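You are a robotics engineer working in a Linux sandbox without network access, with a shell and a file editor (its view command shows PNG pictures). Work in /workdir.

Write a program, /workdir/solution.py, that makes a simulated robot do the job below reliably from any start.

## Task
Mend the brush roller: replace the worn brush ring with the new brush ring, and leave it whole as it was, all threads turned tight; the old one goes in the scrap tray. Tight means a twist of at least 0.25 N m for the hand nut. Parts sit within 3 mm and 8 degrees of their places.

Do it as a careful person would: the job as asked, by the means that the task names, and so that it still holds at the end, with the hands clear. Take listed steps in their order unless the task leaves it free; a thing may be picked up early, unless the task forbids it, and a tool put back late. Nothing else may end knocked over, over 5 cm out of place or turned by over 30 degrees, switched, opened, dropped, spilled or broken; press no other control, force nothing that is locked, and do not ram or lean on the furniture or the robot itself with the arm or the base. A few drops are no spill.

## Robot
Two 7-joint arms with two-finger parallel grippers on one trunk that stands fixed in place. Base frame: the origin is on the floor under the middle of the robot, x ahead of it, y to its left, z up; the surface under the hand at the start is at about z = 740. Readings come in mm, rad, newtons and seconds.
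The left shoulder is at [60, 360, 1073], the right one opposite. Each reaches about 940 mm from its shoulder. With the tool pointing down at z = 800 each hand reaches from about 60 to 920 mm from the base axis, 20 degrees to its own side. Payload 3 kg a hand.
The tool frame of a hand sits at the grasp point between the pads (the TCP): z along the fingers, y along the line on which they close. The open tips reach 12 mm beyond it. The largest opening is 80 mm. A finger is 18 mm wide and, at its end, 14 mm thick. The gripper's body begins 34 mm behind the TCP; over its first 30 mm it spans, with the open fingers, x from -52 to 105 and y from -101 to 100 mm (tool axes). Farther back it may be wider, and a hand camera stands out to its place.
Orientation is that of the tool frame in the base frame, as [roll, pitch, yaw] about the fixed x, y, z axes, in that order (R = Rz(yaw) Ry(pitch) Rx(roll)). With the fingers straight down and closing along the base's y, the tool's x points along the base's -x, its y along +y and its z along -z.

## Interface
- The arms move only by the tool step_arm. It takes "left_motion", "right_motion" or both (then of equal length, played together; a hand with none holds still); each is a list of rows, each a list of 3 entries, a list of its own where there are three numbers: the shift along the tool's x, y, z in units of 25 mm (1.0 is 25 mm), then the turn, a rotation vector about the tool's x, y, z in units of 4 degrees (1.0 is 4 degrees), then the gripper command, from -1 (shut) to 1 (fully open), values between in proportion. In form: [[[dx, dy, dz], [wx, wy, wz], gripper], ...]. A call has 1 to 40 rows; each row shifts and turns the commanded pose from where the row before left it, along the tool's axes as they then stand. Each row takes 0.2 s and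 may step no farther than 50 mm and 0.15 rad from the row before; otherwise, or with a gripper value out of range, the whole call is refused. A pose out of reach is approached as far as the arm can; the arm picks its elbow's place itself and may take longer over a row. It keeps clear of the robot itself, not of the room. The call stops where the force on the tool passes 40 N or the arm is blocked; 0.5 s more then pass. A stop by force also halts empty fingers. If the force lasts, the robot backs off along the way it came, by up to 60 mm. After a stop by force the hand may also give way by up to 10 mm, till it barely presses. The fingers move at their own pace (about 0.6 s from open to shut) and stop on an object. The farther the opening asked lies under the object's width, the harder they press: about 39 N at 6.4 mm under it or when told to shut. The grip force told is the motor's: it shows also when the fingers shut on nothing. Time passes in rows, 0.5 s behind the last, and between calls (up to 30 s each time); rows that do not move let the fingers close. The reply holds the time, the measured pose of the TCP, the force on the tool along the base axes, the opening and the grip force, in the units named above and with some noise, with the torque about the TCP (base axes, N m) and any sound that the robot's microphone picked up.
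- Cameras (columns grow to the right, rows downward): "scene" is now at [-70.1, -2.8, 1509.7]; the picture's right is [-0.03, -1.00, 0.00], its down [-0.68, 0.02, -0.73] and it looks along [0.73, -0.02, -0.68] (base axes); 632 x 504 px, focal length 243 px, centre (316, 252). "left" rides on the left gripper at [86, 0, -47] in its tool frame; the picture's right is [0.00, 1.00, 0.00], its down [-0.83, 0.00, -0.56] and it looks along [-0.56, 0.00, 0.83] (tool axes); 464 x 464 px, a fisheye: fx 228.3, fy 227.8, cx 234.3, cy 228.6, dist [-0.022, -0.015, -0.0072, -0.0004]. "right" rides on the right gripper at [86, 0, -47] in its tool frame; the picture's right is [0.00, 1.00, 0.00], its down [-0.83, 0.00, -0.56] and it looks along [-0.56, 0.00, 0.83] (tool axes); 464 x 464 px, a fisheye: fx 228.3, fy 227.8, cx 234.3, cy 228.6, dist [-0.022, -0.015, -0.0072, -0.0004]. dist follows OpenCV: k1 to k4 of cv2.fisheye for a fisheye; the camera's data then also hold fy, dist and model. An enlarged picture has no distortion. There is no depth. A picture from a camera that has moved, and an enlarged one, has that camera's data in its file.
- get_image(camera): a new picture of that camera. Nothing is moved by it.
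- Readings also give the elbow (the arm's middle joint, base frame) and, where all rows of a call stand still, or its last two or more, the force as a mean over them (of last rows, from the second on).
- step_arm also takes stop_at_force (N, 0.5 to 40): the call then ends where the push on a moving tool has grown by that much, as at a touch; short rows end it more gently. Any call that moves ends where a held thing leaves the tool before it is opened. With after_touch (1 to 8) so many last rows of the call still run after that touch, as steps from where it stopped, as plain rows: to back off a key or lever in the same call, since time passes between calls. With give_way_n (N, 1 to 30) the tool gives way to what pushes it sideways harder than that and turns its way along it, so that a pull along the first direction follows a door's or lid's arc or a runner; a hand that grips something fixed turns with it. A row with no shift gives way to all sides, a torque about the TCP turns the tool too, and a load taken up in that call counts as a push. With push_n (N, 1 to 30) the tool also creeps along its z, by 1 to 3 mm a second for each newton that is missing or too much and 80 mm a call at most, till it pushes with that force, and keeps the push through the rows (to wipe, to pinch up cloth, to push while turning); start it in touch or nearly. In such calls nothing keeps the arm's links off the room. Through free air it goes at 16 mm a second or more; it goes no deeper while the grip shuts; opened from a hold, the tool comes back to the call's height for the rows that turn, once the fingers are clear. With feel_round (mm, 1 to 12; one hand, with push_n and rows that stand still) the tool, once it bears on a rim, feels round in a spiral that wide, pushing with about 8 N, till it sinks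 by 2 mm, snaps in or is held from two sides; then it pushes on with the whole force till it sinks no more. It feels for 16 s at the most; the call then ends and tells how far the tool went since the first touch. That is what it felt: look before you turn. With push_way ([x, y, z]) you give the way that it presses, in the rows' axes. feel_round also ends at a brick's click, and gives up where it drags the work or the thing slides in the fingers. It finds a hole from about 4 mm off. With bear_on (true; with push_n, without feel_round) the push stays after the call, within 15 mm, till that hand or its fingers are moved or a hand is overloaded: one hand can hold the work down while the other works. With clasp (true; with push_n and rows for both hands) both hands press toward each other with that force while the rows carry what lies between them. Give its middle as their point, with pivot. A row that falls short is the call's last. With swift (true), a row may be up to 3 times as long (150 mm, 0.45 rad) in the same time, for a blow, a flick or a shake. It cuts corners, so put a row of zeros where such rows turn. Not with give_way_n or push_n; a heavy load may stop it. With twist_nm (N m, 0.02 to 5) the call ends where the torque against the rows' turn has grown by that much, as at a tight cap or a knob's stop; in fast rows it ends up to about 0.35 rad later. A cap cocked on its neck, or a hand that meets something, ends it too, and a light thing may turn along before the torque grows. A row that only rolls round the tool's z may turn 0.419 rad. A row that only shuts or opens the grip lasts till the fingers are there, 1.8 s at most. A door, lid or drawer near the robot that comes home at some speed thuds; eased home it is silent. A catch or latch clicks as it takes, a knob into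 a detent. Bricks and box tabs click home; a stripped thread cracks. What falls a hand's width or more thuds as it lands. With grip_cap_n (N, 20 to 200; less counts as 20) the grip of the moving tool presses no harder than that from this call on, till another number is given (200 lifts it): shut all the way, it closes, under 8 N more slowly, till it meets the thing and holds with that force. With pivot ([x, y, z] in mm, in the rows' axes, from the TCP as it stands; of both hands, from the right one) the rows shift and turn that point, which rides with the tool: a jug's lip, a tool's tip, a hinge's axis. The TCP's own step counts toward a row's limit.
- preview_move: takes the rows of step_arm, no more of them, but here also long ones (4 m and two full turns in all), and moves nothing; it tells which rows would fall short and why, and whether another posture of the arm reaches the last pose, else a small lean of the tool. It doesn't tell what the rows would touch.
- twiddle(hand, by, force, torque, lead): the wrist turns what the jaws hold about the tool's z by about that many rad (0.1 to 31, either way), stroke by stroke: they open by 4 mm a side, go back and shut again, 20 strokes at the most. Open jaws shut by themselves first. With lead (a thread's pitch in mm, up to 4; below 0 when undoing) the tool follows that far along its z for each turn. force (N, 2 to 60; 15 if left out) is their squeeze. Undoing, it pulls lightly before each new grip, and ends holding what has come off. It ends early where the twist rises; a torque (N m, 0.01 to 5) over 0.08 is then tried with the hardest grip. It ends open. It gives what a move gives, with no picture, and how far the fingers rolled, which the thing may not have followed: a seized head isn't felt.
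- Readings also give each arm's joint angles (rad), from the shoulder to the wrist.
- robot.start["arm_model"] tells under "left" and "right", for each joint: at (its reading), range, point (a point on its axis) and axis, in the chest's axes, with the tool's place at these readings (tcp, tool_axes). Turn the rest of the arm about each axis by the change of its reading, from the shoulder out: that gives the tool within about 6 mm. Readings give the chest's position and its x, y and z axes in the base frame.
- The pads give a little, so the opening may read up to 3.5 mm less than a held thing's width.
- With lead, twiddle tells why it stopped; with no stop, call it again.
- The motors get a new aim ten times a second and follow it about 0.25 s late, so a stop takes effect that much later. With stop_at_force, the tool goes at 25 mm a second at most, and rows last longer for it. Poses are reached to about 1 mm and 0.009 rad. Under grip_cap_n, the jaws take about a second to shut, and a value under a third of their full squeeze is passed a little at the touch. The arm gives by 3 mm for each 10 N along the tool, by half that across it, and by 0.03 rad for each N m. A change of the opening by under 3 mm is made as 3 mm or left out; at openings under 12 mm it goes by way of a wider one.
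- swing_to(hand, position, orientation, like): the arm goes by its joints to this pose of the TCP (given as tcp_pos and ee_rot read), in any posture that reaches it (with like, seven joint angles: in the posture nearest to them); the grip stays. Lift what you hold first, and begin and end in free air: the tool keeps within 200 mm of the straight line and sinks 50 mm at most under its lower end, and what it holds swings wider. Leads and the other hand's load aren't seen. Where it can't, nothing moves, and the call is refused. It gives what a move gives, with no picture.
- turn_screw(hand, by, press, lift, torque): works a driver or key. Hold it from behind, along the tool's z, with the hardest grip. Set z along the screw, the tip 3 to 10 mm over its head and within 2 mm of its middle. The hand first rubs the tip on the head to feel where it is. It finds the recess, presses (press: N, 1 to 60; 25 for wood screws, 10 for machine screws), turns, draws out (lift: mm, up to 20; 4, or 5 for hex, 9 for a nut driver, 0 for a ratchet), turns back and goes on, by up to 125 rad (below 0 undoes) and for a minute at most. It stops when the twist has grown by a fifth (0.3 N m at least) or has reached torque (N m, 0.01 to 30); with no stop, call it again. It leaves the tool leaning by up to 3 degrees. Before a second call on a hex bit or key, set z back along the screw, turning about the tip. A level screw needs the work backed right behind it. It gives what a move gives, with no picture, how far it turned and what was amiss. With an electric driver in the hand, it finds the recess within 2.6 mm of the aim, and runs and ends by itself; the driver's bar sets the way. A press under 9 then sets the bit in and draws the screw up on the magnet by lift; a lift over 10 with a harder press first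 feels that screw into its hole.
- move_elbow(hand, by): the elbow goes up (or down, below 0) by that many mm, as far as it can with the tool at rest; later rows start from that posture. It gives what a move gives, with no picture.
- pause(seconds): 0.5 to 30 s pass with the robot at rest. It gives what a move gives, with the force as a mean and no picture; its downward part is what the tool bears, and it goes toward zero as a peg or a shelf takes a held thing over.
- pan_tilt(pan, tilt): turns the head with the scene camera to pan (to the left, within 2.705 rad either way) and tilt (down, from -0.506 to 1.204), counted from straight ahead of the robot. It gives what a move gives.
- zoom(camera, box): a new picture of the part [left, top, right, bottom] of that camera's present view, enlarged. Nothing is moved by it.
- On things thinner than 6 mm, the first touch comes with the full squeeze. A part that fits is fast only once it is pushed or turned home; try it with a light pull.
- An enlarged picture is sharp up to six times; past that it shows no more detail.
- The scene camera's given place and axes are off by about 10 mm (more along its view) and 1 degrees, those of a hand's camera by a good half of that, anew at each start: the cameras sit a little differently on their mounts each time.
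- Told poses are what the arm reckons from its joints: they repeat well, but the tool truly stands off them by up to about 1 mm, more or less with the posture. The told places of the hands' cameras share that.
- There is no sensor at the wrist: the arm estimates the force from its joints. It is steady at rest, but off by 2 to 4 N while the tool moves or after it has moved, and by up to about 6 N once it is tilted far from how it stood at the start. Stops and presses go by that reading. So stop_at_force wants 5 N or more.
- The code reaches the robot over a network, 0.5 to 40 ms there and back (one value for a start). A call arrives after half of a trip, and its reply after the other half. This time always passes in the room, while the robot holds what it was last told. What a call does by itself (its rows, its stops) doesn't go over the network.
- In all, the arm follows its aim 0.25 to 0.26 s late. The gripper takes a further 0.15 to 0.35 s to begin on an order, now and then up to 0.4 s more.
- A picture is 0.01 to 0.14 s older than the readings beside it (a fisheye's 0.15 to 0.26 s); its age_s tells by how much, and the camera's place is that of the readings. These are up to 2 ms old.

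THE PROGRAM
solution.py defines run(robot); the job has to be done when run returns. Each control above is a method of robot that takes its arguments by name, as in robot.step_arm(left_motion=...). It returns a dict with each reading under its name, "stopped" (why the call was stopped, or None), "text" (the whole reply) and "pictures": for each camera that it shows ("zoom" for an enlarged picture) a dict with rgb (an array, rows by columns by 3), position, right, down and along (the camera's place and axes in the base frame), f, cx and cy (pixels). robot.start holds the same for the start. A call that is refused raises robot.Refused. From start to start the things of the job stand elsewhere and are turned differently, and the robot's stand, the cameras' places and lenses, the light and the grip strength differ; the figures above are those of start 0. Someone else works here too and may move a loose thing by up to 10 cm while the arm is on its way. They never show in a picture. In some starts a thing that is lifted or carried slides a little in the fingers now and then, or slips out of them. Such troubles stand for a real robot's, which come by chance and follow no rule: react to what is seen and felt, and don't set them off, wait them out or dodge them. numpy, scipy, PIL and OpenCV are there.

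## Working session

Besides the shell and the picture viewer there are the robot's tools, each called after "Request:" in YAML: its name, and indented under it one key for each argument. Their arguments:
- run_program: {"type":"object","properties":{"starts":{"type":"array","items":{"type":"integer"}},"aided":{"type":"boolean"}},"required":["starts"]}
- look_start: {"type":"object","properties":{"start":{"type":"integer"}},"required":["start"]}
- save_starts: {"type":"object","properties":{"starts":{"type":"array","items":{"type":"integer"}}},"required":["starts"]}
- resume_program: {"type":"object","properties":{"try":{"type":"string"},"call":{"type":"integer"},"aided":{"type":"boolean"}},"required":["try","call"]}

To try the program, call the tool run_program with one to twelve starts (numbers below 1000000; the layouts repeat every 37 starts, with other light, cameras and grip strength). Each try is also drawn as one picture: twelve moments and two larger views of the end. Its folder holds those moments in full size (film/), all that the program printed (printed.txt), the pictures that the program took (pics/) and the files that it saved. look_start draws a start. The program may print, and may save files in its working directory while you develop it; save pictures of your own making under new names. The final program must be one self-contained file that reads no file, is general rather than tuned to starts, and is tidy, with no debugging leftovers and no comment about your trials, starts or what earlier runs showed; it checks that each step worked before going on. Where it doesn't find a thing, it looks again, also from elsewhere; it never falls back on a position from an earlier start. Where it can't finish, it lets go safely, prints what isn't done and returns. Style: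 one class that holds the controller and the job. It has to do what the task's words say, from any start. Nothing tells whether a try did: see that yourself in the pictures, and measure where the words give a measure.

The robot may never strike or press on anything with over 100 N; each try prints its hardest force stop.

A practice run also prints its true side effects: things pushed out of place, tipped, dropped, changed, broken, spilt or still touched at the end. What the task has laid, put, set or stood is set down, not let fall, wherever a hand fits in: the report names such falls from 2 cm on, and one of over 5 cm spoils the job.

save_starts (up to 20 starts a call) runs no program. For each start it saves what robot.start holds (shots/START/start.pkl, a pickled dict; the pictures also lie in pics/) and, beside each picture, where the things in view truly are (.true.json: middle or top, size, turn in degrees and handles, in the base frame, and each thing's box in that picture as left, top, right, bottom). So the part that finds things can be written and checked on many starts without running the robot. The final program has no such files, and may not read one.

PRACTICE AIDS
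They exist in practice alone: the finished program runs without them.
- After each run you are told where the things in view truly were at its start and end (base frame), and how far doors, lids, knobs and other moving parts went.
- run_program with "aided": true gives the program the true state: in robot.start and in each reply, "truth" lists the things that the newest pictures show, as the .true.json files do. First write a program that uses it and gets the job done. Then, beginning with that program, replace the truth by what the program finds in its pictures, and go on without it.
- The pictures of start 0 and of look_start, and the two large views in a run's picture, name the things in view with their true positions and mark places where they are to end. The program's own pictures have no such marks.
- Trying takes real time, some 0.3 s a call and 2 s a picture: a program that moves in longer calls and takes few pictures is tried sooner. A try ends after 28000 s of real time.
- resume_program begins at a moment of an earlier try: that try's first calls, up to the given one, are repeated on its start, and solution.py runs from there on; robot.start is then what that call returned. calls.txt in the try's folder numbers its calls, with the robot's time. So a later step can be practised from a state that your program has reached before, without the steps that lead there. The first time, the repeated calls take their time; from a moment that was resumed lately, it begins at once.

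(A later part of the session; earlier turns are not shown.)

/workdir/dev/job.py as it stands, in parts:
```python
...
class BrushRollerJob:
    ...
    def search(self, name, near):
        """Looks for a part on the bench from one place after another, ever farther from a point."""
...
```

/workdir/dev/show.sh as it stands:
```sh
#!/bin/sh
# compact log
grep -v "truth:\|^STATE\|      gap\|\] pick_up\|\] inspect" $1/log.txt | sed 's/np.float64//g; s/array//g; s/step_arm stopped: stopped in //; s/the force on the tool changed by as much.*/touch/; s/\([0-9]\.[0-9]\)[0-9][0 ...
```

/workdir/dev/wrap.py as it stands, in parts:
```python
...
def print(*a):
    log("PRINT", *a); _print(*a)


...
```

```bash
cd /workdir && sh dev/show.sh runs/047_start28 170 | sed -n '1,9p;48,66p'; grep -h "mount" runs/047*/log.txt runs/039*/log.txt | sed 's/array//g; s/  */ /g' | python3 -c "
import sys,re,numpy as np
for l in sys.stdin:
    m=re.search(r'-> \[(.*?)\] mount \[(.*?)\] true \(\(\[(.*?)\]',l)
    a=np.array(m[1].split(),float); t=np.array(m[3].split(','),float); print(np.round(a-t,1), t[2], m[2])
"; ls runs/047_start31/pics | grep png | tail -22 | tr '\n' ' '
```

```text
[0 t=0] get_bearings
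[0 t=0] survey
[7 t=20] sight left hand nut [772. 28. 953.] 80
 -> [748.6 40.6 953. ] yaw -0.7 tilt [0. 0.] score 0.84 ERR [1.6 0.6 0.5] yawerr -0.7 truetilt 0 cpu 0.3 share 1.00
[9 t=20] calibrate left hand nut [748.6 40.6 953. ]
 -> [747.8 42. 952.3] mount [ 1.2 1.3 -1.3 -0.1 -0.3 -0.3] true (([747. , 40. , 952.5]), -90.0, 0)
[21 t=40] take_off hand nut
[21 t=40] find_on_shaft hand nut
[22 t=51] sight left hand nut [747.8 42. 952.3] 6 xyzw
[49 t=378] find_on_shaft hand nut
[51 t=382] sight left hand nut [747.8 42. 952.3] 6 xyzw
 -> None; true (([747. , 40. , 961.5]), -18.0, 0)
[52 t=382] sight left hand nut [747.8 42. 961.3] 6 xyzwt
 -> [746.8 41.6 963.1] yaw 12.3 tilt [0.5 0.6] score 0.81 ERR [-0.2 1.6 1.6] yawerr 0.3 truetilt 0 cpu 0.2 share 1.00
[53 t=382] sight left hand nut [747.8 42. 970.3] 6 xyzwt
 -> [746.8 41.8 963.3] yaw 12.2 tilt [0.8 0.8] score 0.82 ERR [-0.2 1.8 1.8] yawerr 0.2 truetilt 0 cpu 0.2 share 1.00
[54 t=382] sight left hand nut [746.8 41.8 963.3]
 -> [746.8 42. 963.3] yaw 12.0 tilt [0. 0.] score 0.78 ERR [-0.2 2. 1.8] yawerr -0.0 truetilt 0 cpu 0.2 share 1.00
[55 t=382] unscrew
 [58 t=405] twiddle stopped: it has come off its thread and is still held
[59 t=406] park left
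[60 t=407] set_down [547.8 40. 762.3] left -180.0 0.0
 [65 t=420] row 8 (left hand): touch
[69 t=425] sight left hand nut [547.8 40. 762.3]
 -> [548.6 40.1 762.3] yaw -0.0 tilt [0. 0.] score 0.82 ERR [ 1.6 1.1 -0.2] yawerr -0.0 truetilt 0 cpu 0.1 share 1.00
[70 t=425] take_off sprocket
[70 t=425] find_on_shaft sprocket
[72 t=433] sight left sprocket [747.8 42. 929.3] 6 xyzw
[-0.7  0.2  1.5] 952.5 -5.3 -3.3 3.6 -0.1 -0. 0.2
[-0.2 -0.1  1. ] 772.0 -5.3 2. 6.2 -0.1 -0.1 0.1
[0.5 0.4 1.3] 952.5 -0.8 -4.3 5.3 0.3 -0.3 0.1
[ 0.7 -2.  -2.3] 772.0  -1.8 -0.8 -18.3 0.6 -0.3 0.7
[-0.3  0.3  0.7] 952.5  0.3 5. -1.6 -0.2 -0. -0.1
[-1.2  1.5  0.4] 772.0  0.4 3.2 -5.6 -0.2 0.1 -0.3
[ 0.1 -0.8  0.6] 952.5  0.1 -2.5 -2.1 -0.1 0.3 0.3
[-0.9 -1.9 -1.3] 772.0  5.7 5.1 8. 0. 0.1 -0.1
[-0.3 -0.1  1.1] 952.5 -1.6 -2. -2.8 0.5 -0.1 0. 
[ 0.   1.5 -0.3] 772.0  5.8 2.8 -9.5 0. 0.2 0.4
[ 0.8  2.  -0.2] 952.5  1.2 1.3 -1.3 -0.1 -0.3 -0.3
[ 0.9 -0.5 -0.7] 772.0  2.6 -2.2 3.1 0.2 0.7 -0.1
[-1.3  0.1  0.2] 952.5  0.6 -0.2 -4.3 0.1 -0.2 0.3
[0.3 0.2 1.5] 772.0 -1.8 -0.4 1.6 -0.2 -0.1 -0.1
[0.6 0.1 0.7] 952.5 -1.3 1.4 -0.8 0.2 0.1 -0. 
[ 1.5 -1.5  0.7] 772.0  2.8 -2.7 -3.5 -0.1 0.1 -0.2
[-0.3  1.5  0.6] 952.5  5.2 5.5 -10.3 -0. 0.3 0.5
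[0.1 1.1 0.8] 952.5 -1.1 -1.4 0.4 0.1 -0.3 -0.2
[ 1.3 -0.8  0.4] 772.0 -4.8 0.4 -1.8 0. -0.1 0.4
[ 1.  -0.6  0.4] 952.5  1.7 -1.5 -2.2 0.2 -0.4 0.5
[1.4 3.4 0.6] 776.0  0.4 -1.1 -2.5 0.4 0.2 -0.1
[-0.8 -0.3  0.5] 952.5  0.5 5.1 5.4 -0.5 -0. 0.2
[-1.7 -0.2  1.6] 772.0 -1.4 1.5 7.5 -0.2 -0.3 0. 
[-0.1 -0.1  0.3] 952.5  -2. -4. -12.9 0. 0.1 0.2
[ 1.6  1.3 -0.7] 772.0 -0.5 -2.6 0.2 0.7 0.5 0.1
[-1.3  0.   0.1] 952.5  4.8 9. -3.7 -0.3 0.4 0.2
[ 0.1 -0.7  1.4] 772.0 -0.6 -1.3 -3.8 0. -0.3 -0.3
[0.  0.4 0.4] 952.5  5.1 2.4 9.8 0.4 -0.2 0.6
[ 1.1 -0.4 -0.7] 772.0 -3.7 0.8 7.1 0.2 0.1 -0.3
[0.6 0.4 0.5] 952.5  5.6 -0. -8.3 -0.1 0.2 0.4
[-1.9  0.  -0.1] 772.0  0.3 -6.8 -2.2 0.1 -0.2 -0.3
[0.4 0.  0.9] 952.5  0.2 -9.3 6. 0.3 -0.2 -0.2
[-1.4 -1.1  0.6] 772.0 -1.4 -1. -8.8 0.1 0.1 0.4
[1.2 0.1 0.6] 952.5  0.4 3. -0.1 -0.1 -0.3 -0.1
[0.2 0.6 0.3] 772.0 -5.4 -7.2 -7.5 0.6 -0. 0. 
[-0.3 -0.7  0.7] 952.5  6.3 1.5 -5.2 0.1 0.5 -0.2
[ 0.5 -1.1  3.4] 762.5  3.5 8.9 -4.4 -0.1 -0. -0. 
[0.  0.7 2.2] 952.5  -0.5 1.3 -12.4 0.1 -0.2 0. 
[-1.  -1.3  0.4] 772.0 -2.5 2.5 5.4 0. -0. -0.1
[ 0.2 -1.4  0.1] 952.5 -0.2 5.5 -2.2 0.4 0.1 -0.1
[ 0.4  0.4 -1. ] 772.0  1.7 1.7 -1.4 -0.1 -0.4 -0.5
[-0.7 -0.4  0.1] 952.5 -0.7 3.1 -1.3 -0.2 -0.3 0.4
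[-0.3  0.9 -0.3] 772.0 -2.7 6.1 1.2 0. 0.2 -0.2
[0.  1.7 1.2] 952.5 -1.4 1.4 -8.1 0.5 0.2 0.3
[-0.3  1.2  0.7] 772.0 -1.8 2.9 7. 0.3 0.3 0.1
[-0.1 -0.5  0.7] 952.5  4.9 3. -10.9 -0. -0.3 0.4
[-1.   0.3  0.3] 772.0  0.4 5.2 10.2 -0.3 -0.3 0.4
198_zoom.png 203_zoom.png 206_zoom.png 210_zoom.png 214_zoom.png 218_zoom.png 222_zoom.png 227_zoom.png 230_zoom.png 231_zoom.png 236_zoom.png 240_zoom.png 244_zoom.png 247_zoom.png 248_zoom.png 253_zoom.png 257_zoom.png 261_zoom.png 264_zoom.png 265_zoom.png 270_zoom.png 274_zoom.png 
```

```bash
cd /workdir && wc -l dev/job.py && sed -n 1,460p dev/job.py
```

```text
1370 dev/job.py
"""Mend the washer brush roller: swap its worn brush ring for the new one.

The roller is a stack of parts on an upright hexagonal shaft, clamped by a hand nut. The parts
above the worn ring are taken off one by one and laid on the bench, the worn ring goes to the
scrap tray, and the stack is built up again with the new ring.

The shaft stands far above the lower parts, so they are gripped with a leaning hand. Its camera
then looks down the bore of the held part, which is how part and shaft are lined up.

Lengths are in mm and angles in degrees. A hand's stance is its grip point, its heading (the
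compass direction of its camera side) and its lean (from straight down toward that heading).
"""
from collections import namedtuple
from contextlib import suppress
from itertools import islice, product

import cv2
import numpy as np
from scipy.optimize import differential_evolution, least_squares, minimize

Kind = namedtuple("Kind", "height radius width bite offset lean period outline colour band solid")
Place = namedtuple("Place", "top yaw tilt score", defaults=(0.0, np.zeros(2), 0.0))
Hold = namedtuple("Hold", "name slant yaw")
Stance = namedtuple("Stance", "hand point heading lean")
View = namedtuple("View", "camera picture origin axes")


class Trouble(Exception):
    """A step did not work."""


def polygon(radii, angles, depth):
    """Evenly spaced points and tangents of a closed outline, depth below a part's top."""
    angles = np.radians(angles)
    corners = np.column_stack([radii * np.cos(angles), radii * np.sin(angles)])
    corners = np.vstack([corners, corners[:1]])
    sides = np.diff(corners, axis=0)
    lengths = np.linalg.norm(sides, axis=1)
    starts = np.r_[0, np.cumsum(lengths)]
    along = np.arange(0.4, starts[-1], 0.8)
    side = np.searchsorted(starts, along) - 1
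    tangents = sides[side] / lengths[side, None]
    return corners[side] + tangents * (along - starts[side])[:, None], tangents, depth


def circle(radius, depth=0.0, lobes=0.0):
    angles = np.arange(0, 360, 2.0)
    return polygon(radius * (1 + lobes * np.cos(np.radians(6 * angles))), angles, depth)


def hexagon(across_flats, depth=0.0):
    return polygon(across_flats / np.sqrt(3), np.arange(0, 360, 60.0), depth)


def teeth(depth):
    angles = (np.arange(0, 360, 30.0)[:, None] + [-10.5, -3.5, 3.5, 10.5]).ravel()
    return polygon(np.tile([23.7, 29.0, 29.0, 23.7], 12), angles, depth)


def brush_ring(lean, colour, bristles, hub):
    solid = [(21, 0, 10, hub), (27.5, 10, 11, hub), (46, 11, 31, bristles), (27.5, 31, 32, hub)]
    return Kind(32, 47, 41.2, 8.5, 0, lean, 60, [hexagon(20), circle(21), circle(27.5, 10)],
                colour, (32, 42, 11), solid)


# width is what the jaws read on a part, bite how far they reach below its top, offset how far their
# middle is from its axis, and lean that of the hand which fits it. period is the turn after which it
# fits again (0 if round), band the radii and depth at which it shows its colour, and solid its shape
# as cylinders: radius, upper and lower depth, colour.
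KINDS = {
    "hand nut": Kind(23, 22, 39.5, 13, 0, 0, 60,
                     [circle(5.35, 0, 0.08), circle(17.1, 0, 0.085), circle(19.95, 2, 0.085)],
                     "red", (8, 15, 0), [(20, 0, 15, "red"), (14, 15, 23, "brass")]),
    "sprocket": Kind(20, 29, 37.4, 9.5, 0, 50, 60, [hexagon(20), circle(19), teeth(14)],
                     "grey", (13, 17, 0), [(19, 0, 14, "grey"), (26.5, 14, 20, "grey")]),
    "end disc": Kind(16, 42, 37.6, 9, 0, 50, 0, [circle(11.6), circle(19), circle(42, 12)],
                     "grey", (24, 38, 12), [(19, 0, 12, "grey"), (42, 12, 16, "grey")]),
    "spacer": Kind(12, 25, 49, 8.5, 0, 50, 0, [circle(11.6, 1), circle(12.8), circle(25)],
                   "orange", (15, 23, 0), [(25, 0, 12, "orange")]),
    "top ring": brush_ring(55, "green", "green", "grey"),
    "worn ring": brush_ring(62, "brown", "dark", "wood"),
    "new ring": brush_ring(62, "green", "green", "grey"),
    "shaft": Kind(0, 12, 0, 0, 0, 55, 60, [circle(4.1), hexagon(12.8, 20), hexagon(19.2, 26)],
                  None, None, None),
}
# The same parts lying on their heads. Those wider than the jaws are pinched between bore and rim.
UPTURNED = "upturned "
KINDS.update({UPTURNED + name: KINDS[name]._replace(**underside) for name, underside in {
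    "hand nut": dict(width=27.5, bite=5, colour="brass", band=(7, 12, 0),
                     outline=[circle(5.8), circle(14), circle(19.95, 9.5, 0.085)]),
    "sprocket": dict(width=56, bite=8, band=(13, 22, 0), outline=[hexagon(20), teeth(0)]),
    "end disc": dict(width=34, bite=6, offset=24.7, lean=0, band=(16, 38, 0),
                     outline=[circle(11.6), circle(42)]),
    **{ring: dict(width=36, bite=4, offset=28.5, lean=35, band=(32, 42, 1),
                  outline=[hexagon(20), circle(27.5)])
       for ring in ("top ring", "worn ring", "new ring")}}.items()})
STACK = ["hand nut", "sprocket", "end disc", "top ring", "spacer", "worn ring"]

BENCH = 740.0            # first guess of the bench's height
NUT_TOP = 213.0          # heights over the bench
STUD_TOP = 210.0
TRAVEL = 262.0
RING_HEIGHT = 32.0
PITCH = 1.5
NUT_TORQUE = 0.55
TRAY = (160.0, 150.0, 35.0)
TRAY_FLOOR = 4.0

SIDE = {"left": 1, "right": -1}
FINGER = 14.0            # thickness at the tip
GRIP_AHEAD = 4.0         # the grip point lies this far beyond the TCP
PAD_EDGE = np.array([[9.0, 8.5], [6.5, 11.0]])
HAND_BOXES = [((-19, 19), (-101, 101), (-105, -37)),
              ((-52, -29), (-18, 18), (-84, -47)),
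              ((74, 110), (-15, 15), (-86, -53))]
FAST, STEADY, SLOW = 30.0, 5.0, 2.0     # mm a row
LEANS = (0, 20, 35, -20, 50, -35)
BOWS = (0.0, 0.2, 0.5, 0.9)
TRIES = 8
TOUCH = 8.0                             # N
VIEWPOINTS = [(310, 20, 70), (260, 15, 50), (240, 35, 90), (200, 0, 45), (200, -15, 110), (150, 20, 70),
              (130, 45, 110), (110, 35, 50), (90, 55, 55), (75, 62, 130)]     # heading, lean, height
CELL = 4.0                              # mm, of the maps of the bench
REACH = 1200.0                          # to either side


def rotation(vector):
    return cv2.Rodrigues(np.asarray(vector, float))[0]


def rotation_vector(matrix):
    return cv2.Rodrigues(matrix)[0].ravel()


def spin(yaw):
    return rotation([0, 0, np.radians(yaw)])


def up(height):
    return np.array([0.0, 0.0, height])


def wrap(angle, period):
    return (angle + period / 2) % period - period / 2 if period else 0.0


def square(middle, half, step):
    """The points of a level grid round a point; its rows run along x."""
    ticks = np.arange(-round(half / step), round(half / step) + 1) * step
    return np.dstack(np.meshgrid(ticks, ticks, [0.0], indexing="ij")) + middle


def apart(points, point):
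    """Level distances."""
    return np.linalg.norm(points[..., :2] - point[:2], axis=-1)


def other(hand):
    return "right" if hand == "left" else "left"


def tool_axes(heading, lean):
    return spin(heading) @ rotation([0, -np.radians(lean), 0]) @ np.diag([1.0, -1.0, -1.0])


def tool_pose(stance):
    axes = tool_axes(stance.heading, stance.lean)
    return stance.point - GRIP_AHEAD * axes[:, 2], axes


def raised(stance, by):
    return stance._replace(point=stance.point + up(by))


def drawn_back(stance, by):
    return stance._replace(point=stance.point - by * tool_axes(stance.heading, stance.lean)[:, 2])


def at_height(stance, height):
    return stance._replace(point=np.r_[stance.point[:2], height])


def between(start, goal, share, bow=0.0):
    """A stance on the way between two others; a bow bends that way to where the arm turns freely."""
    point, heading, lean = (a + share * (b - a) for a, b in zip(start[1:], goal[1:]))
    point[:2] += bow * np.sin(np.pi * share) * ([400, 250 * SIDE[goal.hand]] - point[:2])
    return Stance(goal.hand, point, heading, lean)


class BrushRollerJob:
    """The robot's controller, its sight, and the steps of the job."""

    def __init__(self, robot):
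        self.robot = robot
        self.reading = robot.start
        self.opening = {hand: 80.0 for hand in SIDE}
        self.aim = {hand: self.measured_pose(hand) for hand in SIDE}
        self.mount_error = {camera: np.zeros(6) for camera in ("scene", "left", "right")}
        self.calibrated = set()
        self.mount = {}
        for hand in SIDE:
            view = self.view(hand, robot.start["pictures"][hand])
            position, axes = self.aim[hand]
            self.mount[hand] = axes.T @ (view.origin - position), axes.T @ view.axes
        self.bench = BENCH
        self.wood = {}
        self.scene_shift = np.zeros(3)
        self.lying = {}
        self.held = {}
        self.lost = {}
        self.clutter = np.zeros((0, 4))
        self.stack = NUT_TOP
        self.shaft = self.nut_axis = self.tray = self.bare = self.worker = self.topmost = None

    # ------------------------------------------------------------------ motion

    def measured_pose(self, hand):
        roll, pitch, yaw = self.reading[hand + "_ee_rot"]
        axes = rotation([0, 0, yaw]) @ rotation([0, pitch, 0]) @ rotation([roll, 0, 0])
        return np.array(self.reading[hand + "_tcp_pos"], float), axes

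    def stance(self, hand):
        """The stance that the hand was last told to take."""
        position, axes = self.aim[hand]
        heading = np.degrees(np.arctan2(axes[0, 1], -axes[1, 1]))
        middle = (np.degrees(self.reading[hand + "_joint angles"][6]) - 200) * SIDE[hand]
        lean = np.degrees(np.arctan2(axes[2, 0], -axes[2, 2]))
        return Stance(hand, position + GRIP_AHEAD * axes[:, 2],
                      middle + wrap(heading - middle, 360), lean)

    def gap(self, hand):
        return self.reading[hand + "_finger_gap"]

    def play(self, hand, steps, **options):
        """Plays (shift, turn) steps in the tool's axes; tells why the call stopped, if it did."""
        grip = self.opening[hand] / 40 - 1
        rows = [[(shift / 25).tolist(), (np.degrees(turn) / 4).tolist(), grip]
                for shift, turn in steps]
        self.reading = self.robot.step_arm(**{hand + "_motion": rows}, **options)
        return self.reading["stopped"]

    def hold_still(self, hand, rows, **options):
        return self.play(hand, [(np.zeros(3), np.zeros(3))] * rows, **options)

    def move(self, goal, pace=FAST, guard=None, bow=0.0):
        """Moves to a stance; False if the hand was stopped or fell short."""
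        hand, start = goal.hand, self.stance(goal.hand)
        way = [between(start, goal, share, bow).point for share in np.linspace(0, 1, 21)]
        length = 20 * np.linalg.norm(np.diff(way, axis=0), axis=1).max()
        rows = max(length / pace, np.hypot(goal.heading - start.heading, goal.lean - start.lean) / 5)
        shares = np.linspace(0, 1, int(rows) + 2 + 2 * (rows > 1 and pace > STEADY))[1:]
        if pace > STEADY:
            shares = (shares + (1 - np.cos(np.pi * shares)) / 2) / 2
        steps = []
        position, axes = self.aim[hand]
        for share in np.r_[shares, 1.0]:
            pose = tool_pose(between(start, goal, share, bow))
            steps.append((axes.T @ (pose[0] - position), rotation_vector(axes.T @ pose[1])))
            position, axes = pose
        options = {"stop_at_force": guard} if guard else {}
        stopped = any(self.play(hand, steps[i:i + 40], **options) for i in range(0, len(steps), 40))
        now = self.measured_pose(hand)
        miss = max(np.linalg.norm(now[0] - position),
                   80 * np.linalg.norm(rotation_vector(axes.T @ now[1])))
        self.aim[hand] = now if stopped or miss > 1 else (position, axes)
        self.check_hold(hand)
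        return not stopped and miss < 4

    def arrive(self, goal, pace=FAST, guard=None, bow=0.0):
        """Moves to a stance, and if that fails tries the rest of the way gently."""
        return self.move(goal, pace, guard, bow) or self.move(goal, STEADY, guard or 12)

    def go(self, goal, pace=FAST, guard=None, bow=0.0):
        if not self.arrive(goal, pace, guard, bow):
            raise Trouble(f"the {goal.hand} hand could not get to {goal.point.round()}")

    def rise(self, hand, height, pace=FAST, guard=None):
        now = self.stance(hand)
        if now.point[2] < height - 2:
            self.go(at_height(now, height), pace, guard)

    def travel(self, goal):
        """Goes up, across and down to a stance, no higher than what stands on the way asks for."""
        start, ceiling = self.stance(goal.hand), self.bench + TRAVEL
        height = max(start.point[2], goal.point[2])
        while height < ceiling and not self.way_is_clear(start, goal, height):
            height = min(height + 40, ceiling)
        self.rise(goal.hand, min(height, ceiling))
        across = at_height(goal, max(min(height, ceiling), goal.point[2]))
        bow = next((bow for bow in BOWS if self.posture(across, bow, True)), BOWS[-1])
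        if not self.arrive(across, bow=bow):
            self.rise(goal.hand, ceiling)
            across = at_height(goal, max(ceiling, goal.point[2]))
            self.go(across, bow=BOWS[-1])
        if across.point[2] > goal.point[2]:
            self.go(goal)

    def set_jaws(self, hand, opening):
        if opening != self.opening[hand] or not opening:
            self.opening[hand] = float(opening)
            self.hold_still(hand, 3)

    def retire(self, hand):
        """Takes a hand up and out to its own side."""
        rest = Stance(hand, np.array([400.0, 520 * SIDE[hand], self.bench + 400]), -180.0 * SIDE[hand], 0.0)
        if np.linalg.norm(self.stance(hand).point - rest.point) > 20:
            self.rise(hand, self.bench + TRAVEL)
            self.go(rest, bow=0.3)

    def check_hold(self, hand):
        hold = self.held.get(hand)
        if hold and (self.gap(hand) < KINDS[hold.name].width - 5
                     or "left the tool" in (self.reading["stopped"] or "")):
            self.release(hand)
            self.lose(hold.name, self.stance(hand).point, "slipped out of the fingers")

    def lose(self, name, near, how):
        self.lying.pop(name, None)
        self.lost[name.removeprefix(UPTURNED)] = near
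        raise Trouble(f"the {name} {how}")

    # ------------------------------------------------------------------ reach and clearance

    def arm_at(self, hand, joints):
        """The tool's pose and each joint's point and axis, in the base frame."""
        model = self.robot.start["arm_model"][hand]
        turn = np.array(self.robot.start["chest axes"]).T
        shift = np.array(self.robot.start["chest position"], float)
        points, axes = [], []
        for point, axis, angle in zip(np.array(model["point"]), np.array(model["axis"]),
                                      joints - model["at"]):
            points.append(turn @ point + shift)
            axes.append(turn @ axis)
            turn = turn @ rotation(axis * angle)
            shift = points[-1] - turn @ point
        return (turn @ model["tcp"] + shift, turn @ np.array(model["tool_axes"]).T,
                np.array(points), np.array(axes))

    def posture(self, goal, bow=0.0, all_the_way=False):
        """Joint points and axes with which the arm would take a stance; None if out of reach."""
        hand, start = goal.hand, self.stance(goal.hand)
        joints = np.array(self.reading[hand + "_joint angles"], float)
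        low, high = np.array(self.robot.start["arm_model"][hand]["range"]).T + [[0.12], [-0.12]]
        low[3] = 0.6
        for share in np.linspace(0, 1, 13)[1:]:
            position, axes = tool_pose(between(start, goal, share, bow))
            for _ in range(20 if share == 1 else 6):
                at, turned, points, hinges = self.arm_at(hand, joints)
                error = np.r_[(position - at) / 300, rotation_vector(axes @ turned.T)]
                if np.linalg.norm(error) < (0.002 if share == 1 else 0.01):
                    break
                jacobian = np.vstack([np.cross(hinges, at - points).T / 300, hinges.T])
                change = jacobian.T @ np.linalg.solve(jacobian @ jacobian.T + 0.003 * np.eye(6), error)
                joints = np.clip(joints + np.clip(change, -0.3, 0.3), low, high)
            else:
                if all_the_way or share == 1:
                    return None
        return points, hinges

    def obstacles(self, without=None):
        """What stands on the bench, as upright cylinders: x, y, radius, height of the top."""
        rows = [np.r_[place.top[:2], KINDS[name].radius, place.top[2]]
                for name, place in self.lying.items() if name != without]
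        rows += [np.r_[self.shaft.top[:2], radius, self.bench + height] for radius, height in
                 ((68, 14), (48, min(self.stack, 172)), (30, self.stack), (12, NUT_TOP))]
        for along in np.linspace(-1, 1, 9):
            for wall in ((along, 1), (along, -1), (1, along), (-1, along)):
                offset = spin(self.tray.yaw)[:2, :2] @ np.multiply(wall, TRAY[:2]) / 2
                rows.append(np.r_[self.tray.top[:2] + offset, 8, self.bench + TRAY[2]])
        return np.vstack(rows + [self.clutter])

    def clearance(self, balls, obstacles):
        """The least distance from balls (x, y, z, radius) to the obstacles."""
        middle = balls[:, :2].mean(axis=0)
        near = obstacles[np.linalg.norm(obstacles[:, :2] - middle, axis=1) < 450]
        beside = np.linalg.norm(balls[:, None, :2] - near[:, :2], axis=2) - near[:, 2]
        above = balls[:, 2:3] - near[:, 3]
        distance = np.hypot(np.maximum(beside, 0), np.maximum(above, 0)) - balls[:, 3:]
        return distance.min(initial=np.inf)

    def hand_balls(self, stance, opening):
        """The hand, its camera and the last link of the wrist as balls in the base frame."""
        balls = [(x, y, z, 0) for xs, ys, zs in HAND_BOXES for x in xs for z in zs
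                 for y in np.linspace(*ys, int(ys[1] / 10) + 2)]
        balls += [(0, sign * (opening / 2 + out), z, 11)
                  for sign in (1, -1) for out, z in ((6, 2), (17, -25))]
        balls += [(0, 0, z, 48) for z in (-150, -200, -250)]
        balls = np.array(balls, float)
        position, axes = tool_pose(stance)
        balls[:, :3] = balls[:, :3] @ axes.T + position
        return balls

    def way_is_clear(self, start, goal, height):
        hold = self.held.get(goal.hand)
        obstacles = self.obstacles()
        if abs(goal.heading - start.heading) + abs(goal.lean - start.lean) > 70:
            return False
        for share in np.linspace(0, 1, 9):
            stance = at_height(between(start, goal, share), height)
            balls = [self.hand_balls(stance, 80)]
            if hold:
                kind = KINDS[hold.name]
                balls.append([np.r_[stance.point - up(10), kind.radius + kind.offset]])
            wrist = stance.point - 214 * tool_pose(stance)[1][:, 2]
            if (self.clearance(np.vstack(balls), obstacles) < 15
                    or self.clearance(np.array([np.r_[wrist, 160]]), obstacles) < 0):
                return False
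        return self.posture(at_height(goal, height), all_the_way=True) is not None

    def can_take(self, stance, opening=80, without=None, room=12):
        """Whether the arm reaches a stance, and the hover over it, without touching anything."""
        obstacles = self.obstacles(without)
        balls = self.hand_balls(stance, opening)
        if (balls[balls[:, 3] == 0, 2].min() < self.bench + 3
                or self.clearance(balls, obstacles) < room):
            return False
        posture = self.posture(stance)
        if posture is None or self.posture(at_height(stance, self.bench + TRAVEL)) is None:
            return False
        points, hinges = posture
        elbow, wrist = points[3], points[4]
        forearm = [np.r_[wrist + s * (elbow - wrist) + offset * hinges[5], radius]
                   for s in (0, 0.2, 0.4) for offset, radius in ((0, 62), (-85, 48))]
        return self.clearance(np.array(forearm), obstacles) > room + 8

    def grip_stance(self, hand, name, top, heading, lean, tilt=0.0):
        """The stance in which the pads bite a part; tilt is the lean of the part's own axis."""
        kind, slant, axes = KINDS[name], np.radians(lean - tilt), tool_axes(heading, tilt)
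        tip = ((PAD_EDGE - [0, GRIP_AHEAD]) @ [abs(np.sin(slant)), np.cos(slant)]).max()
        return Stance(hand, top + axes @ [0, kind.offset, kind.bite - tip], float(heading), float(lean))

    def open_for(self, name):
        kind = KINDS[name]
        return min(kind.width + (8 if kind.offset else 22), 80)

    def fits(self, hand, name, top, heading, lean, tilt=0.0, room=12):
        stance = self.grip_stance(hand, name, top, heading, lean, tilt)
        return self.can_take(stance, self.open_for(name), name, room)

    def rule_out(self, point, radius):
        """Keeps parts from being laid round a point."""
        inside = apart(self.bare, point) < radius
        self.bare[inside, 2] = np.minimum(self.bare[inside, 2], 1)

    def free_spots(self, name, near):
        """Where on the bare bench a part's top could come to lie, near and roomy spots first."""
        kind = KINDS[name]
        obstacles = self.obstacles(name)
        spots = self.bare[self.bare[:, 2] > kind.radius + 30]
        cost = np.linalg.norm(spots[:, :2] - near[:2], axis=1) - 1.5 * np.minimum(spots[:, 2], 130)
        for spot in spots[np.argsort(cost)[:900], :2]:
            if self.clearance(np.array([np.r_[spot, 0, kind.radius]]), obstacles) > 30:
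                yield np.r_[spot, self.bench + kind.height]

    # ------------------------------------------------------------------ pictures

    def view(self, camera, picture):
        """A picture with its camera's pose, corrected by what is known of the mount."""
        axes = np.column_stack([picture["right"], picture["down"], picture["along"]])
        error = self.mount_error[camera]
```

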